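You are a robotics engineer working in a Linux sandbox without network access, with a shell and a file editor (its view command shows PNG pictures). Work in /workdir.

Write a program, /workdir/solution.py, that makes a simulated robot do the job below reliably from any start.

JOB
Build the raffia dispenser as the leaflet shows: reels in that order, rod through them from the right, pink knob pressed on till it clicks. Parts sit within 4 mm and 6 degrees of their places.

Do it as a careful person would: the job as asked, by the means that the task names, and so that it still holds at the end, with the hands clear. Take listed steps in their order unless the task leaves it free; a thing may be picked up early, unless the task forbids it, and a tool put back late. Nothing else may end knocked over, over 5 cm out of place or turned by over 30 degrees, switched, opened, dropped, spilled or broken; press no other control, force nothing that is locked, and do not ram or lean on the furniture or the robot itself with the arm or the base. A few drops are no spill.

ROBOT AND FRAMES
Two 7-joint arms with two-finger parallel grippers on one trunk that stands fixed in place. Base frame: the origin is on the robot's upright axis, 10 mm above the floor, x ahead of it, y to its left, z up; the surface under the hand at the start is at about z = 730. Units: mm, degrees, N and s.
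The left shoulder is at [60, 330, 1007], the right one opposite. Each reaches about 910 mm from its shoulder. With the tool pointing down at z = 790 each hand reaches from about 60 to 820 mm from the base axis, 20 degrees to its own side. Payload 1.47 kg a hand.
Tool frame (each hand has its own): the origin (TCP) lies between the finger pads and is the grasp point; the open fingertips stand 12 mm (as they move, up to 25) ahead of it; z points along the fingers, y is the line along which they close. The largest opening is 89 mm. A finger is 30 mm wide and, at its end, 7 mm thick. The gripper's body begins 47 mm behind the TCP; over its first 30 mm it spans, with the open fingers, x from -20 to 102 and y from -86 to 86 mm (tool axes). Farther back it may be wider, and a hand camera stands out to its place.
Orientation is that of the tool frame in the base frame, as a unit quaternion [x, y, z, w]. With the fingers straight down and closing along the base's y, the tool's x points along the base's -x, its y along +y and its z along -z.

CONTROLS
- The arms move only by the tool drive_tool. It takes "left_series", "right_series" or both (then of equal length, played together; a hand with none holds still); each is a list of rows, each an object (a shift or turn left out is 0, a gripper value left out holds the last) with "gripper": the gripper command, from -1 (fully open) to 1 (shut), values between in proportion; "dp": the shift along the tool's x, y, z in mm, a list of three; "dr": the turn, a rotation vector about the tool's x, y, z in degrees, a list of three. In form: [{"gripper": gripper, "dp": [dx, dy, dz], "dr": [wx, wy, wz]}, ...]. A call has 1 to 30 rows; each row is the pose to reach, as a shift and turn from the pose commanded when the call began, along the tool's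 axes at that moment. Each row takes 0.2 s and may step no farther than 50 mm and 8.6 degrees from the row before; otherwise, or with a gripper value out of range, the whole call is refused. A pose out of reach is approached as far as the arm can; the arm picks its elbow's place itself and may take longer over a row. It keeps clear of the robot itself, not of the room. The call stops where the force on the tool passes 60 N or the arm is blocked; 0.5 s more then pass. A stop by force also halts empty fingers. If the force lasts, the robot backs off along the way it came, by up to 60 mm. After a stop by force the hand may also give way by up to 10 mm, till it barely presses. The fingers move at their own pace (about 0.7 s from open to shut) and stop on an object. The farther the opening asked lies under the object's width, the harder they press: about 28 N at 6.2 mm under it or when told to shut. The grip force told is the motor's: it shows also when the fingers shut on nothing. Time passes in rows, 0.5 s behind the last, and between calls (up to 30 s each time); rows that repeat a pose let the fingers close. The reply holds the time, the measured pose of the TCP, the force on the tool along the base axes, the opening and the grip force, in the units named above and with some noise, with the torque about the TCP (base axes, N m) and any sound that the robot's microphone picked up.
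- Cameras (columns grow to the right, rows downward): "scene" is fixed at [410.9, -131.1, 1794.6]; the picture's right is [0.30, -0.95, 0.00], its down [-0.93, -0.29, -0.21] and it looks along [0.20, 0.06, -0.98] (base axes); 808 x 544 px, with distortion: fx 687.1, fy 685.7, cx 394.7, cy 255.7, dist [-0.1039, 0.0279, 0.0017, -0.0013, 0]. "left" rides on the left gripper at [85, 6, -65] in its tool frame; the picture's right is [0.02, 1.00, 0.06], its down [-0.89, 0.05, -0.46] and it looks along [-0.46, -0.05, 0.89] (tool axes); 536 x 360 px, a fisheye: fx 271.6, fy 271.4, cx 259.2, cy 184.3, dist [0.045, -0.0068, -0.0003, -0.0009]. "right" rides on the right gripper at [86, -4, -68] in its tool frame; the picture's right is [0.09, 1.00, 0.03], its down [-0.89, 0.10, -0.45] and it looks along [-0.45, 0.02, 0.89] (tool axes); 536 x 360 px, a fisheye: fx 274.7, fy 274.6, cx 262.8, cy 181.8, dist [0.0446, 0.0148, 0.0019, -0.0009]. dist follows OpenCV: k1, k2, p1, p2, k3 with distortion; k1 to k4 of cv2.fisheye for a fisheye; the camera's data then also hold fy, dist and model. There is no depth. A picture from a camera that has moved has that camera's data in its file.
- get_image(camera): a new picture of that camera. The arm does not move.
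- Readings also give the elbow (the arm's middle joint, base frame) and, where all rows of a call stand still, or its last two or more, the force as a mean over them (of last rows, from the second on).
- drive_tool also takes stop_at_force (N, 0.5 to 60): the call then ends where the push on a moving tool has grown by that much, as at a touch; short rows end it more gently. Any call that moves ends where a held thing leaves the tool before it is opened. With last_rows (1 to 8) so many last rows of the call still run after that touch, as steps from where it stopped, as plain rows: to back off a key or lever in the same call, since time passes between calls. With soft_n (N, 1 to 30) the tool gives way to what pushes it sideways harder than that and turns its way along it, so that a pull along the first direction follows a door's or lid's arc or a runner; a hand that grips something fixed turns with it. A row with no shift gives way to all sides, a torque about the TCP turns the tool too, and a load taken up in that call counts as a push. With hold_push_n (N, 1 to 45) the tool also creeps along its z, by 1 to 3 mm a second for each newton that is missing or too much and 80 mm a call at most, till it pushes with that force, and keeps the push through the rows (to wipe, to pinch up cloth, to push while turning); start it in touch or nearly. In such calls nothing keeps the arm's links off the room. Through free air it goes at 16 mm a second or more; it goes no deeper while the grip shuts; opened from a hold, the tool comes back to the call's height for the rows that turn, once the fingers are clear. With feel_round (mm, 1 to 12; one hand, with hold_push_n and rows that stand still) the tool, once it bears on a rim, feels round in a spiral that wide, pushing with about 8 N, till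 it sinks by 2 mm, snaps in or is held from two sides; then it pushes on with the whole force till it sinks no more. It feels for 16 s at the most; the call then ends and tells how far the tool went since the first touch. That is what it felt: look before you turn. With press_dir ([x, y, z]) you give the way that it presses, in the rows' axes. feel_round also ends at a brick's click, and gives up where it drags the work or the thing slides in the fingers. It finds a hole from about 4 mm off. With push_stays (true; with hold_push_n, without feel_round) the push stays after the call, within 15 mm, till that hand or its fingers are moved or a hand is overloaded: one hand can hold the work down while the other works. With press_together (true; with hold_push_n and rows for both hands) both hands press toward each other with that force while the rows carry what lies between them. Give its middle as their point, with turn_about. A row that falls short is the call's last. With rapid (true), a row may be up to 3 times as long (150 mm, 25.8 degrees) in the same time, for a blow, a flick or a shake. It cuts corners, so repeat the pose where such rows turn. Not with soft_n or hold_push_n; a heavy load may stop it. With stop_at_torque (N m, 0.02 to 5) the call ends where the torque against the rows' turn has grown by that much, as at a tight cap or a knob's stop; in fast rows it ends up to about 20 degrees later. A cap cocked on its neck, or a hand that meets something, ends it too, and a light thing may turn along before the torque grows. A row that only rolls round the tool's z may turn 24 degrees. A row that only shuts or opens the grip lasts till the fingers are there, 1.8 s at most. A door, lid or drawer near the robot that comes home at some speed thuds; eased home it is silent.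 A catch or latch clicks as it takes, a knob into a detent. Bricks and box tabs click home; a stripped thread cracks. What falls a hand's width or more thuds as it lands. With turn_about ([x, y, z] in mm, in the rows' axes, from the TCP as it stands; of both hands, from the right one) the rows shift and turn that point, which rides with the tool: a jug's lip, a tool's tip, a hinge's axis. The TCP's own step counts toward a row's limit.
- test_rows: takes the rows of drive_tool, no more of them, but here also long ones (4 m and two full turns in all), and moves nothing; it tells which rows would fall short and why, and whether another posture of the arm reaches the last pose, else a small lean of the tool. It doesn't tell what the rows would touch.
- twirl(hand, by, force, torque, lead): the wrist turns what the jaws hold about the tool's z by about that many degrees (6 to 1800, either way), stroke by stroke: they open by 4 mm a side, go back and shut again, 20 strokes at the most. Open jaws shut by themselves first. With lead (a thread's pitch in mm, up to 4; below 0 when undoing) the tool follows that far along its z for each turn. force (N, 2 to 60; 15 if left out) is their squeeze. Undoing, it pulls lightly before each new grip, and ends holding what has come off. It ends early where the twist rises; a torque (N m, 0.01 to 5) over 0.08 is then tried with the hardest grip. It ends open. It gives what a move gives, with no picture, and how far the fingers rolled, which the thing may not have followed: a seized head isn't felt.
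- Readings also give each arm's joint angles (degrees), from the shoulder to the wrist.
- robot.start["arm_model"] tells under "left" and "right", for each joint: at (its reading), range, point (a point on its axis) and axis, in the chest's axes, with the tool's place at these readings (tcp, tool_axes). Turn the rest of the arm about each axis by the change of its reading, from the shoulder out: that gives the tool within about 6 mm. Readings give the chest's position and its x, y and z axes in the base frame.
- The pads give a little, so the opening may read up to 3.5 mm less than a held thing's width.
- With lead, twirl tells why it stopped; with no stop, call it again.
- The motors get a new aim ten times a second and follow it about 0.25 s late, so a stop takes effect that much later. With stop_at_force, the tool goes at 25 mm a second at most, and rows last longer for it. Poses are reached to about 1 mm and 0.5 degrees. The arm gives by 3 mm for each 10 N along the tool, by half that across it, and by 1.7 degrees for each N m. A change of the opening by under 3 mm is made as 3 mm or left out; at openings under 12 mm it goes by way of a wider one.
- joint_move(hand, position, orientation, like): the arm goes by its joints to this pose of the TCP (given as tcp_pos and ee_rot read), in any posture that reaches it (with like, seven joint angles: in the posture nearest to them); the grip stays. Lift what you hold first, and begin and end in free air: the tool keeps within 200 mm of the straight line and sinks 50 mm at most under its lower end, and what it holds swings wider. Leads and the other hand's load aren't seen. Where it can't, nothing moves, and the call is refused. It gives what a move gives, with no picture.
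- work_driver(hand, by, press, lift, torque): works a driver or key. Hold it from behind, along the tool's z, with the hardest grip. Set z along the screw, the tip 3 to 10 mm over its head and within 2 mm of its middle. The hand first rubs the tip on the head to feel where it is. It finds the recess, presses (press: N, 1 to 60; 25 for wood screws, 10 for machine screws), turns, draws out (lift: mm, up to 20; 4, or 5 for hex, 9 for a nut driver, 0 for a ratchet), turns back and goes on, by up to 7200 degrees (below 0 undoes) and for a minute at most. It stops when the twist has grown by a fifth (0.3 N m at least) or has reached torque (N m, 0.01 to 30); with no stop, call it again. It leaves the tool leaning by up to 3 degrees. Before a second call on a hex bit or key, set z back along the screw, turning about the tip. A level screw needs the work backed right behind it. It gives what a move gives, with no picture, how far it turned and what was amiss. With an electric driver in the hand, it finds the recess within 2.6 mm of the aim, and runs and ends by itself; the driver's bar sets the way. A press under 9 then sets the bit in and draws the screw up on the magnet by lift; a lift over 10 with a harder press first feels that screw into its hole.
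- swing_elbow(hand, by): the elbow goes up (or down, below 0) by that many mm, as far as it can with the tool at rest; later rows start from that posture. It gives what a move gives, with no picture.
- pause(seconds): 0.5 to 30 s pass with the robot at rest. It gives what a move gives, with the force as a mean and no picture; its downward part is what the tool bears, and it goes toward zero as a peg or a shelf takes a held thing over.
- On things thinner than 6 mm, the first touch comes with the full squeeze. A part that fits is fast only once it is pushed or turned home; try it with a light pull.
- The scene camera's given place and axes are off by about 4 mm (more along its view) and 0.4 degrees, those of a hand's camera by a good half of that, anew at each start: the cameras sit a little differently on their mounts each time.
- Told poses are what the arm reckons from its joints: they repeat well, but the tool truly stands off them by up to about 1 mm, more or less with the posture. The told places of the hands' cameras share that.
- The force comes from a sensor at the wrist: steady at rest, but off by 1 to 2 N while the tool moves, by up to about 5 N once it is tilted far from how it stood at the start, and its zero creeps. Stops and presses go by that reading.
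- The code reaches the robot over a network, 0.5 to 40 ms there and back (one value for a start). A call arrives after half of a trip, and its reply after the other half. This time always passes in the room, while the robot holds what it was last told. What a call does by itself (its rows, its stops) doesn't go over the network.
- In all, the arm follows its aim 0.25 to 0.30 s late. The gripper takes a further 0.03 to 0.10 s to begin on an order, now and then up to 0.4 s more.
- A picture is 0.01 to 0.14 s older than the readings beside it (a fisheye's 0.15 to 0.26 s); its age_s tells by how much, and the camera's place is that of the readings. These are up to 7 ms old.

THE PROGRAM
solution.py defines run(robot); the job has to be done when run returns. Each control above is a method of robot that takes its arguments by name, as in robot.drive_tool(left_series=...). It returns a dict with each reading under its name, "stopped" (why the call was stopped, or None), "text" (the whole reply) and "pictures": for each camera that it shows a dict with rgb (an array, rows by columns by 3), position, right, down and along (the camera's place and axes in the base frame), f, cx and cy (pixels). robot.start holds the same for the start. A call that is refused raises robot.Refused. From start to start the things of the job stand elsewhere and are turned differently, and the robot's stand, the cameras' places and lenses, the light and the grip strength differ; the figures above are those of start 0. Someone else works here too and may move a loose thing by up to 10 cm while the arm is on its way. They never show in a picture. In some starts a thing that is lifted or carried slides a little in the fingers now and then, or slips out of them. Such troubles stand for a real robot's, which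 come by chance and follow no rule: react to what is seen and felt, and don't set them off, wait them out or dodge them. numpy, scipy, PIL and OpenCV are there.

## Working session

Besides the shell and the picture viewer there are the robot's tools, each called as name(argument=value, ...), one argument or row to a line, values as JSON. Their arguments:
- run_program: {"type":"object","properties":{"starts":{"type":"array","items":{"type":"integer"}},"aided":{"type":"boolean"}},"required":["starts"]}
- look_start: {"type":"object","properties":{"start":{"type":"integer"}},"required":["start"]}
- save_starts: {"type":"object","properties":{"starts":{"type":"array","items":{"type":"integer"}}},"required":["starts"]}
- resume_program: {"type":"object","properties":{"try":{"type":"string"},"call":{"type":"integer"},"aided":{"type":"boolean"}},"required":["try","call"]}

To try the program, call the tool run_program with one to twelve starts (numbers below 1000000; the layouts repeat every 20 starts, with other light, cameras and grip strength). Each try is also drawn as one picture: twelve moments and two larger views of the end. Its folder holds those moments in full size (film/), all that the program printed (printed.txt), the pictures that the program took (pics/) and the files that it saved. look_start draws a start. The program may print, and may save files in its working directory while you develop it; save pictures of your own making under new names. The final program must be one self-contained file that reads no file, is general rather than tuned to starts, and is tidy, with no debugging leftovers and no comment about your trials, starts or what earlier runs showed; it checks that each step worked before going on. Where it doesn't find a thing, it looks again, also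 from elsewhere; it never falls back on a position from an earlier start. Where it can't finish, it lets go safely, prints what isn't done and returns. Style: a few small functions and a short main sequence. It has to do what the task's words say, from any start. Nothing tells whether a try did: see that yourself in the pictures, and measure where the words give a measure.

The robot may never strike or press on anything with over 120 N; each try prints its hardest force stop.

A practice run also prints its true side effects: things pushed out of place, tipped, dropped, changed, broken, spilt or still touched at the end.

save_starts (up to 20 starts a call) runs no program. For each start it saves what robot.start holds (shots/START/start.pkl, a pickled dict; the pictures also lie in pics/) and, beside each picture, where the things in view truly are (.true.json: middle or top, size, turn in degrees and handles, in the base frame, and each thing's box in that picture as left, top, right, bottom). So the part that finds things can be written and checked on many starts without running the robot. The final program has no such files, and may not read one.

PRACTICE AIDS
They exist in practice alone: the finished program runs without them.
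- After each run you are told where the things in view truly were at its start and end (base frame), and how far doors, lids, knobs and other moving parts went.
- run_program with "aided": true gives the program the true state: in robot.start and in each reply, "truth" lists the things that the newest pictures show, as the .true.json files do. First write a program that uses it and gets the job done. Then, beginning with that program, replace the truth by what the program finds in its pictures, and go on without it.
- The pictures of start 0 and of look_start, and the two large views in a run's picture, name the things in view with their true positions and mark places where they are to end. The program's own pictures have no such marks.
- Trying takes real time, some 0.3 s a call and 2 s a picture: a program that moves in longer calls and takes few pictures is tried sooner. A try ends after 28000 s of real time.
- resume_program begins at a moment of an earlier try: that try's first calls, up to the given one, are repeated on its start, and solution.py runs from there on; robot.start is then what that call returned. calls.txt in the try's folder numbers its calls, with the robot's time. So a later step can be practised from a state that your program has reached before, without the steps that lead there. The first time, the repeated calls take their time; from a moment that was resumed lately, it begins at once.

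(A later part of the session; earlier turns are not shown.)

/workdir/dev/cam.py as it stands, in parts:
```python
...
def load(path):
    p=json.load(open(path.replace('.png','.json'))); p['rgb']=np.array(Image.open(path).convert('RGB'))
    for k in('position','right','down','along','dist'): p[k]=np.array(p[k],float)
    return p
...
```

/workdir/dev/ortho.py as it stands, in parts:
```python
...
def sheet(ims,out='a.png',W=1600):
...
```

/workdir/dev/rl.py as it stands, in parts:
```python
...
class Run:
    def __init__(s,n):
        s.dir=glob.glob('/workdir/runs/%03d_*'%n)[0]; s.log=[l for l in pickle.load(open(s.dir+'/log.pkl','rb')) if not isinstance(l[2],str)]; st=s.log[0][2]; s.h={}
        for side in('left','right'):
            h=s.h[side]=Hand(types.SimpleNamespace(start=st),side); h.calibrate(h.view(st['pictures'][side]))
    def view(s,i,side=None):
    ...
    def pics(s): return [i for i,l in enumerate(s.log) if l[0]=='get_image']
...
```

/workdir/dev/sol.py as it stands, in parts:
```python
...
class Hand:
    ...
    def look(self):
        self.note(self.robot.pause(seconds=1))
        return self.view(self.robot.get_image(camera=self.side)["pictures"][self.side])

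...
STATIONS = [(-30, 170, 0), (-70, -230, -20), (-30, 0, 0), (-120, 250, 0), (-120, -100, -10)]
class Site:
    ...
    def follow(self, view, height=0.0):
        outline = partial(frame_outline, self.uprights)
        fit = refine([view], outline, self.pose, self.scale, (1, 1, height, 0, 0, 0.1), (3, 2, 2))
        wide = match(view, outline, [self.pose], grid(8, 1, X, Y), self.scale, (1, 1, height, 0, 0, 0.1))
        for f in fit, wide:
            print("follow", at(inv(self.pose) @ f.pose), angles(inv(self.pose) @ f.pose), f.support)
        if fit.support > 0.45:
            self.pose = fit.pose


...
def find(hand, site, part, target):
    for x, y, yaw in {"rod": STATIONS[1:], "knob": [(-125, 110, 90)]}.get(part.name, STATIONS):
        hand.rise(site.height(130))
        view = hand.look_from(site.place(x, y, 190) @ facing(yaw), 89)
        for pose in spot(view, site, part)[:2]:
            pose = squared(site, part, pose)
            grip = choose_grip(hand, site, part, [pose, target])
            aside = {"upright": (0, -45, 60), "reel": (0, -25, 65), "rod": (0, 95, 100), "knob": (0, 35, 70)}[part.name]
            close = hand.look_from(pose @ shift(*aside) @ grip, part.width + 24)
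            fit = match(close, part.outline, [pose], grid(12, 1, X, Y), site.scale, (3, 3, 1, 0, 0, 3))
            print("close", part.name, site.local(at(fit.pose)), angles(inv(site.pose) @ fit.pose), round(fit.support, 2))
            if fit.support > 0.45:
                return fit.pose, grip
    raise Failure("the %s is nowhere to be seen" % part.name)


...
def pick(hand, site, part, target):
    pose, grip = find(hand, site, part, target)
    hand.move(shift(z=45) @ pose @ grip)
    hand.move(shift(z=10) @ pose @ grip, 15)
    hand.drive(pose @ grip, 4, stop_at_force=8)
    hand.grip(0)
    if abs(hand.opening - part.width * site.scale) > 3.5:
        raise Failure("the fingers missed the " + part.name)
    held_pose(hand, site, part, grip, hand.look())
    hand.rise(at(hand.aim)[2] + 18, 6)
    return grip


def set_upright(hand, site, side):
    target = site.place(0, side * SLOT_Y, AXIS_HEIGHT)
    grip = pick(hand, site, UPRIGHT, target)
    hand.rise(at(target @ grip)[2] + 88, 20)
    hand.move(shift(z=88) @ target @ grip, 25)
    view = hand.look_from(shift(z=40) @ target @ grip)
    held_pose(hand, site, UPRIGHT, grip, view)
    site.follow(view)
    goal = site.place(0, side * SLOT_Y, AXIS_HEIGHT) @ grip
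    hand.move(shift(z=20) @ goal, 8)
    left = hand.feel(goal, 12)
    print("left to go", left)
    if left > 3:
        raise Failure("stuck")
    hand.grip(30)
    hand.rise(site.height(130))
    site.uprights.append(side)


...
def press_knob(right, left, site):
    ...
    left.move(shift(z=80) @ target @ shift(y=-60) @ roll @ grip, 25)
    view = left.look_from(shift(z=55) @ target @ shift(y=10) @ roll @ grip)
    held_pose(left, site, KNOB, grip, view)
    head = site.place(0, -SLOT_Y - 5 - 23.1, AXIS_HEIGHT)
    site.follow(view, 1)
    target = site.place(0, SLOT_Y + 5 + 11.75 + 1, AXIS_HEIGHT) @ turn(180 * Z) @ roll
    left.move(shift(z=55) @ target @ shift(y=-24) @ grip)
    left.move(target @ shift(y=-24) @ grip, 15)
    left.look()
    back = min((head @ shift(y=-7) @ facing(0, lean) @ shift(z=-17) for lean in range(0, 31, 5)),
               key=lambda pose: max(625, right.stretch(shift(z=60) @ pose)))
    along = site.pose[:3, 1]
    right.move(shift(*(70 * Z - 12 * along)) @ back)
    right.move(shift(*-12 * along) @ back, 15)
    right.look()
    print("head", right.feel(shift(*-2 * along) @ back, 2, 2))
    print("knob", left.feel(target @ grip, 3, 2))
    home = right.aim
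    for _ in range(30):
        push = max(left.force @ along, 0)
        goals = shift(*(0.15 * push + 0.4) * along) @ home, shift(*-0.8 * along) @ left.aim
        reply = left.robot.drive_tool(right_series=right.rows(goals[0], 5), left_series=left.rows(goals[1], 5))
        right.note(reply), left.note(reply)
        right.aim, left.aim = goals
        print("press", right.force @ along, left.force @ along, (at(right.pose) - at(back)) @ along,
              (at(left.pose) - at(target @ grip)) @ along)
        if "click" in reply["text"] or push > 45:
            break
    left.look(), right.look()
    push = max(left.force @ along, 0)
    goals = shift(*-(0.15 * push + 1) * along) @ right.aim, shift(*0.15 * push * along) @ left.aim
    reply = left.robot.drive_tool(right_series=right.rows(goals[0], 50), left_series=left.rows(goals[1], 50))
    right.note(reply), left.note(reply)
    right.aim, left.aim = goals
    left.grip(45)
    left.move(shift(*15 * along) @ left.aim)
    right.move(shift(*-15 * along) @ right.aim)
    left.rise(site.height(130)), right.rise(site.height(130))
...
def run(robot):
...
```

```bash
cd /workdir && grep "^  #" runs/009_start2/printed.txt | sed -n '/#178 /,/#230 /p' | cut -c1-330; grep -i -E "heard|sound|click" runs/009_start2/printed.txt | cut -c1-400; python3 -c "
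import pickle
l=pickle.load(open('/workdir/runs/009_start2/log.pkl','rb'))
print(l[254][2]['text'])
"
```

```text
  #178 pic right
  #179 drive t249.9 r [426.3,-542.4,800.9] F[0.2,-0.4,-1.1] o21.1 g27.8 j[-14,8,-16,138,4,34,-130] 
  #180 drive t250.9 r [426.0,-541.6,814.3] F[0.4,-0.5,-0.9] o21.1 g28.2 j[-14,6,-16,138,3,36,-129] 
  #181 drive t252.8 r [542.8,-485.5,813.4] F[0.2,-0.7,-0.8] o21.1 g27.9 j[-8,20,-10,119,5,41,-118] 
  #183 pic right
  #184 drive t255.6 r [540.7,-473.7,808.5] F[0.4,-0.5,-0.8] o21.1 g27.8 j[-7,19,-10,121,5,40,-117] 
  #185 drive t258.0 r [536.3,-439.1,808.0] F[0.4,-0.6,-0.8] o21.1 g27.7 j[-4,17,-9,124,4,39,-112] 
  #187 pic right
  #188 drive t264.3 r [526.8,-357.9,808.6] F[0.6,-0.5,-0.6] o21.1 g28.4 j[2,14,-6,129,2,38,-102] 
  #190 pic right
  #191 drive t270.4 r [518.0,-279.1,807.9] F[0.1,-0.7,-0.8] o21.1 g27.3 j[8,13,-2,130,0,37,-91] 
  #193 pic right
  #194 drive t273.2 r [518.1,-279.4,807.9] F[0.3,-0.4,-0.6] o44.6 g0.2 j[8,13,-2,130,0,37,-91] 
  #195 drive t274.1 r [517.5,-279.5,886.4] F[0.4,-0.6,-0.5] o44.6 g0.1 j[8,4,-2,126,0,50,-90] 
  #196 drive t279.0 r [477.4,-430.4,906.1] F[0.3,-0.3,-0.7] o0.0 g20.3 j[-96,66,104,126,-62,86,-154] 
  #197 drive t282.5 l [372.0,-85.0,946.0] F[-0.7,-0.5,-0.7] o88.8 g0.1 j[-96,-12,146,108,8,62,-36] 
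  #199 pic left
  #200 drive t285.3 l [375.1,-95.6,851.2] F[0.0,0.0,0.0] o45.9 g0.0 j[-98,-22,150,112,15,50,-40] 
  #202 pic left
  #203 drive t287.8 l [379.5,-131.8,827.7] F[0.0,0.0,0.0] o45.9 g0.0 j[-99,-30,151,105,19,50,-40] 
  #204 drive t289.0 l [380.5,-130.4,791.5] F[-0.2,0.2,-0.2] o45.9 g0.1 j[-99,-34,151,106,23,46,-42] 
  #205 drive t290.2 l [379.9,-131.5,781.9] F[-0.2,0.3,0.2] o45.9 g0.0 j[-99,-35,151,106,23,45,-43] 
  #206 drive t291.7 l [379.8,-131.6,781.9] F[0.1,0.1,0.4] o21.1 g27.8 j[-99,-35,151,106,24,45,-43] 
  #208 pic left
  #209 drive t294.6 l [379.7,-131.4,800.0] F[-0.3,0.2,-0.1] o21.1 g27.5 j[-98,-33,150,106,22,47,-42] 
  #210 drive t295.8 l [379.4,-131.1,886.9] F[-0.3,0.3,-0.1] o21.1 g28.2 j[-96,-25,146,102,16,57,-38] 
  #211 drive t298.8 l [432.4,-69.5,889.6] F[-0.3,0.2,-0.1] o21.1 g28.1 j[-88,-28,128,105,25,59,37] 
  #212 drive t301.8 l [486.3,-7.5,892.3] F[-0.4,0.0,-0.1] o21.1 g27.9 j[-86,-38,111,104,39,66,109] 
  #213 drive t302.7 l [494.5,-75.8,867.1] F[-0.1,0.7,-0.2] o21.1 g27.4 j[-92,-47,119,91,43,68,114] 
  #215 pic left
  #216 drive t305.3 l [490.6,-42.3,867.7] F[-0.4,0.1,-0.2] o21.1 g27.8 j[-89,-44,116,98,43,66,111] 
  #217 drive t306.7 l [491.0,-42.3,813.1] F[-0.1,0.1,0.0] o21.1 g28.1 j[-92,-48,121,100,47,60,109] 
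  #219 pic left
  #220 drive t309.6 r [521.5,-303.6,879.0] F[0.3,-0.5,-0.6] o0.0 g19.6 j[-73,62,96,121,-63,81,-140] 
  #221 drive t311.2 r [520.5,-302.7,808.3] F[0.0,-0.3,-0.3] o0.0 g20.3 j[-71,66,86,124,-71,74,-138] 
  #223 pic right
  #224 drive t314.5 r [520.3,-295.8,808.6] F[-0.1,-0.4,-0.3] o0.0 g20.2 j[-70,65,86,124,-71,74,-137] stopped in row 6 (right hand): the force on the tool changed by as much as was asked; the commanded pose now lies on the row's line, as far along as the tool got
  #225 drive t317.5 l [493.8,-60.3,812.1] F[-0.3,1.2,-0.2] o21.1 g28.3 j[-93,-50,122,96,47,62,111] stopped in row 12 (left hand): the force on the tool changed by as much as was asked; the commanded pose now lies on the row's line, as far along as the tool got
  #226 drive t318.3 l [493.1,-61.0,812.7] F[-0.5,1.7,-0.1] o21.1 g27.4 j[-93,-50,122,96,47,62,111] r [520.5,-298.0,808.3] F[0.1,-2.0,-0.2] o0.0 g19.8 j[-70,65,86,124,-71,74,-137] 
  #227 drive t319.0 l [493.4,-60.9,812.5] F[-0.5,3.0,0.0] o21.1 g28.0 j[-93,-50,122,96,47,62,111] r [520.3,-297.7,808.2] F[0.3,-3.2,-0.6] o0.0 g19.9 j[-70,65,86,124,-71,74,-137] 
  #228 drive t319.8 l [493.7,-61.3,812.1] F[-0.7,3.6,-0.3] o21.1 g28.2 j[-93,-50,122,96,47,62,111] r [520.3,-298.1,808.2] F[0.5,-3.8,-0.4] o0.0 g20.3 j[-70,65,86,124,-71,74,-137] 
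  #229 drive t320.6 l [493.6,-62.0,812.7] F[-0.7,3.6,-0.2] o21.1 g27.5 j[-93,-50,122,96,47,62,111] r [520.4,-298.2,808.1] F[0.7,-3.9,-0.6] o0.0 g20.1 j[-70,65,86,124,-71,74,-137] heard: snap
  #230 drive t321.4 l [493.8,-62.4,812.6] F[-0.8,4.2,-0.2] o21.1 g28.4 j[-93,-50,122,96,47,62,111] r [520.4,-298.6,808.1] F[0.8,-4.4,-0.6] o0.0 g20.1 j[-70,65,86,124,-71,74,-137] 
  #229 drive t320.6 l [493.6,-62.0,812.7] F[-0.7,3.6,-0.2] o21.1 g27.5 j[-93,-50,122,96,47,62,111] r [520.4,-298.2,808.1] F[0.7,-3.9,-0.6] o0.0 g20.1 j[-70,65,86,124,-71,74,-137] heard: snap
clock: 339.9
left_tcp_pos: [497.4, -73.7, 810.9]
left_ee_rot: [0.663, 0.749, 0.006, -0.008]
left_force: [-3.6, 15.8, 1.0]
left_torque: [0.32, 0.03, -0.18]
left_opening: 21.1
left_gripper_force: 27.7
left_joint angles: [-94.4, -52.2, 122.5, 91.9, 46.9, 64.2, 112.9]
left_elbow: [123.2, 85.0, 1164.1]
right_tcp_pos: [522.1, -302.2, 808.1]
right_ee_rot: [-0.052, 0.999, -0.006, -0.001]
right_force: [2.2, -14.6, 0.8]
right_torque: [-0.12, -0.01, -0.01]
right_opening: 0.0
right_gripper_force: 19.9
right_joint angles: [-70.5, 64.9, 86.2, 123.5, -71.0, 74.1, -136.5]
right_elbow: [198.9, -564.1, 1128.0]
left joints allow a turn about the tool's z of: [310.0, -70.0]
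right joints allow a turn about the tool's z of: [340.0, -40.0]
chest position: [-0.1, 0.1, 1006.9]
chest axes: [[1.0, 0.0, 0.0001], [0.0, 1.0, 0.0], [-0.0001, 0.0, 1.0]]
```

```bash
cd /workdir/dev && cat > pp.py <<'E'
from rl import *
r=Run(int(sys.argv[1])); k=float(sys.argv[2]); ims=[]
for i in map(int,sys.argv[3:]):
    i=min(r.pics(),key=lambda j:abs(j-i))
    im=list(r.log[i][2]['pictures'].values())[0]['rgb']
    im=cv2.resize((255*(np.array(im)/255.)**.75).astype(np.uint8),None,fx=k,fy=k,interpolation=cv2.INTER_CUBIC); cv2.putText(im,str(i),(3,14),0,.5,(255,255,0)); ims.append(im)
sheet(ims)
E
python3 pp.py 9 1.4 214 218 222 257 259 269
```

```text
(no output)
```

View /workdir/dev/a.png

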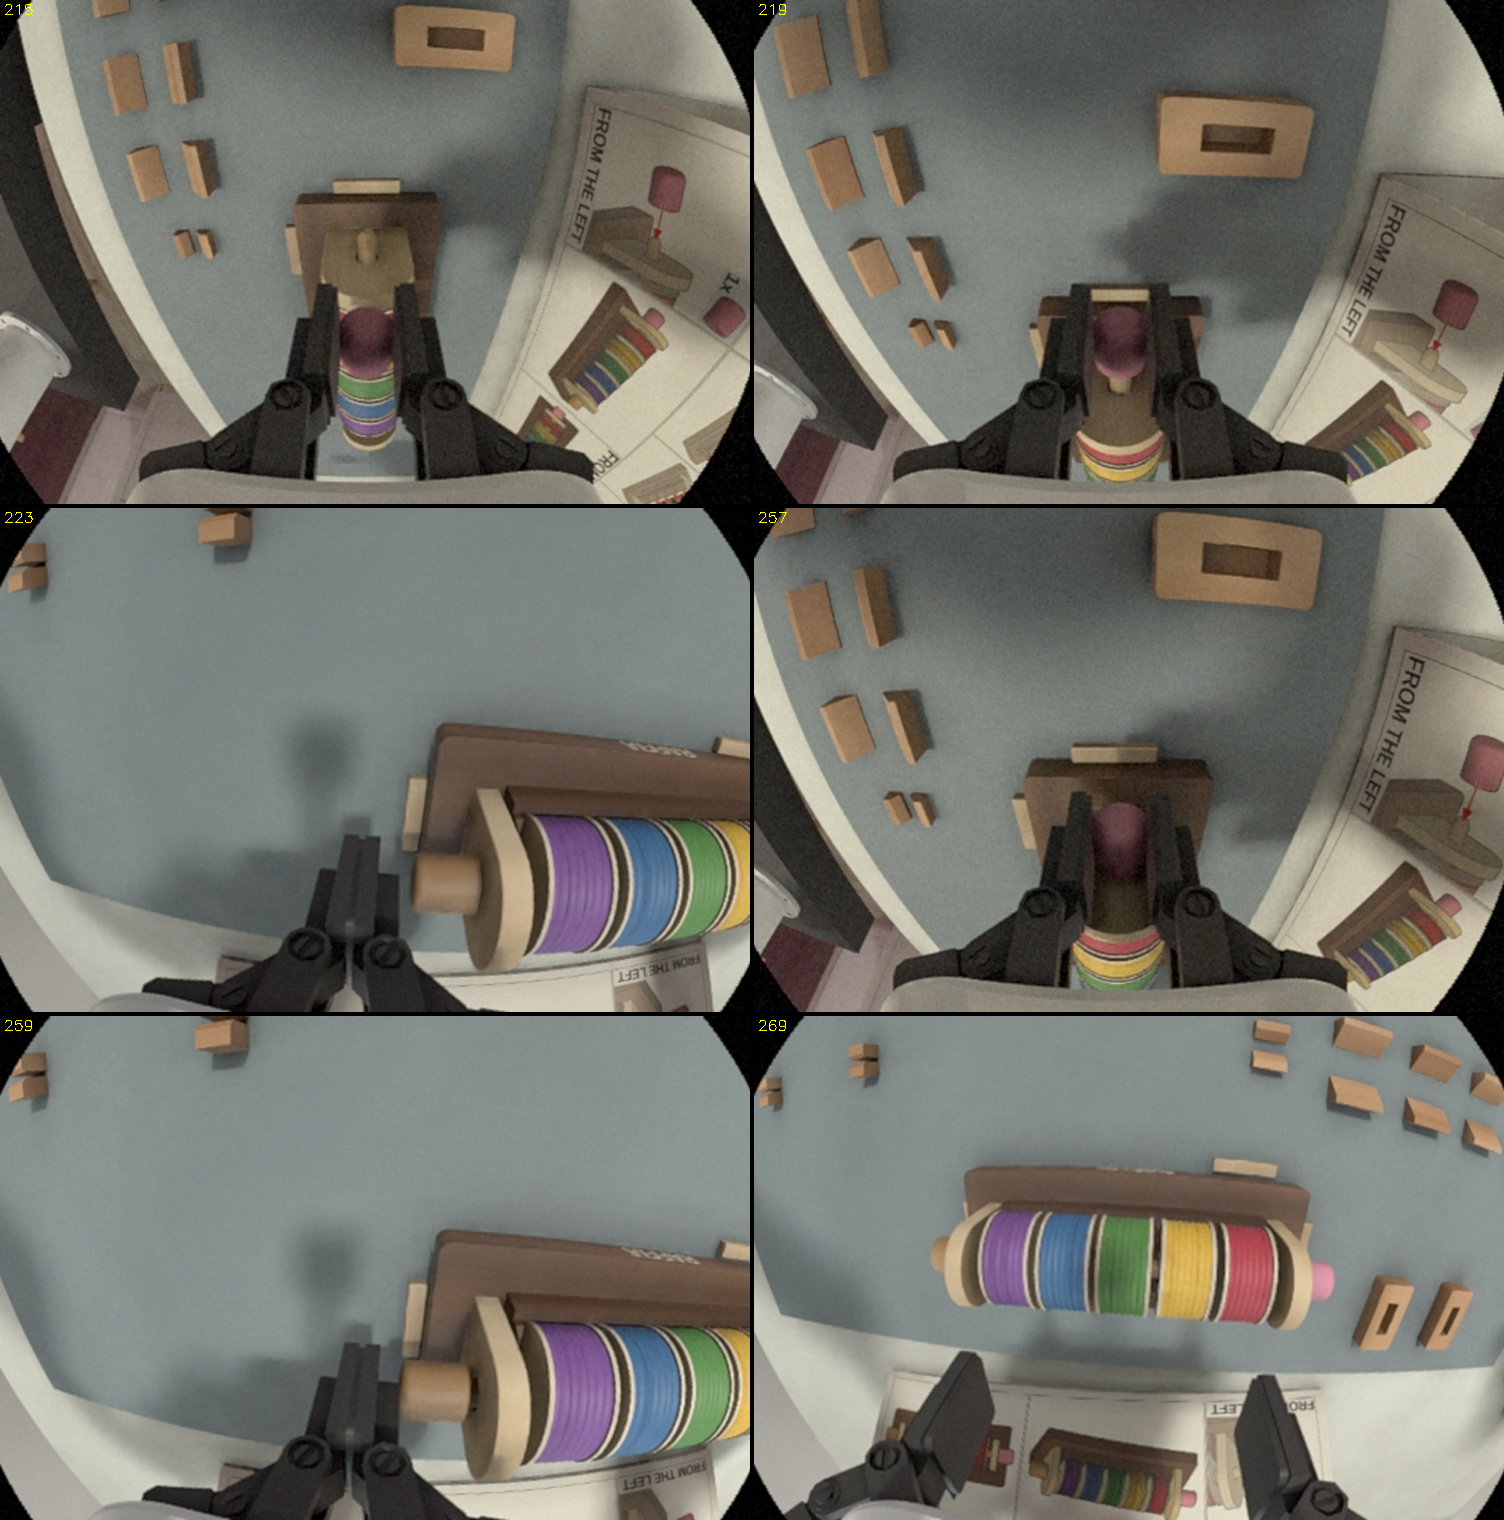

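```bash
cd /workdir && cat > dev/ed.py <<'E'
s=open('/workdir/dev/sol.py').read()
def rep(a,b):
    global s
    assert s.count(a)==1,(s.count(a),a)
    s=s.replace(a,b)
def repall(a,b):
    global s
    assert a in s,a
    s=s.replace(a,b)
def between(a,b,new):
    global s
    i=s.index(a); j=s.index(b,i) if b else len(s)
    s=s[:i]+new+s[j:]
def save():
    compile(s,'sol.py','exec'); open('/workdir/dev/sol.py','w').write(s)
E
cd dev && python3 - <<'E'
from ed import *
rep('if "click" in reply["text"] or push > 45:','if "heard" in reply["text"] or push > 25:')
rep('    for _ in range(30):\n        push','    for _ in range(0 if "heard" in left.robot.last["text"] else 30):\n        push')
repall('70 * Z - 12 * along','70 * Z - 17 * along'); repall('*-12 * along','*-17 * along')
rep('''{"rod": STATIONS[1:], "knob": [(-125, 110, 90)]}.get(part.name, STATIONS)''','''{"rod": STATIONS[1:2] + STATIONS[1:], "knob": [(-125, 110, 90)] * 2, "upright": [(10, 100, 0)] * 2 + STATIONS}.get(part.name, STATIONS[:1] + STATIONS)''')
rep("            if fit.support > 0.45:\n                return fit.pose, grip","            if fit.support > (0.65 if part.name == \"upright\" else 0.4):\n                return fit.pose, grip")
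rep("        hand.look()\n        if left > 3:","        if left > 3:")
rep("    left.look()\n    back","    back"); rep("    right.look()\n    print(\"head\"","    print(\"head\"")
rep("    left.look(), right.look()\n","")
save()
E
```

```text
(no output)
```

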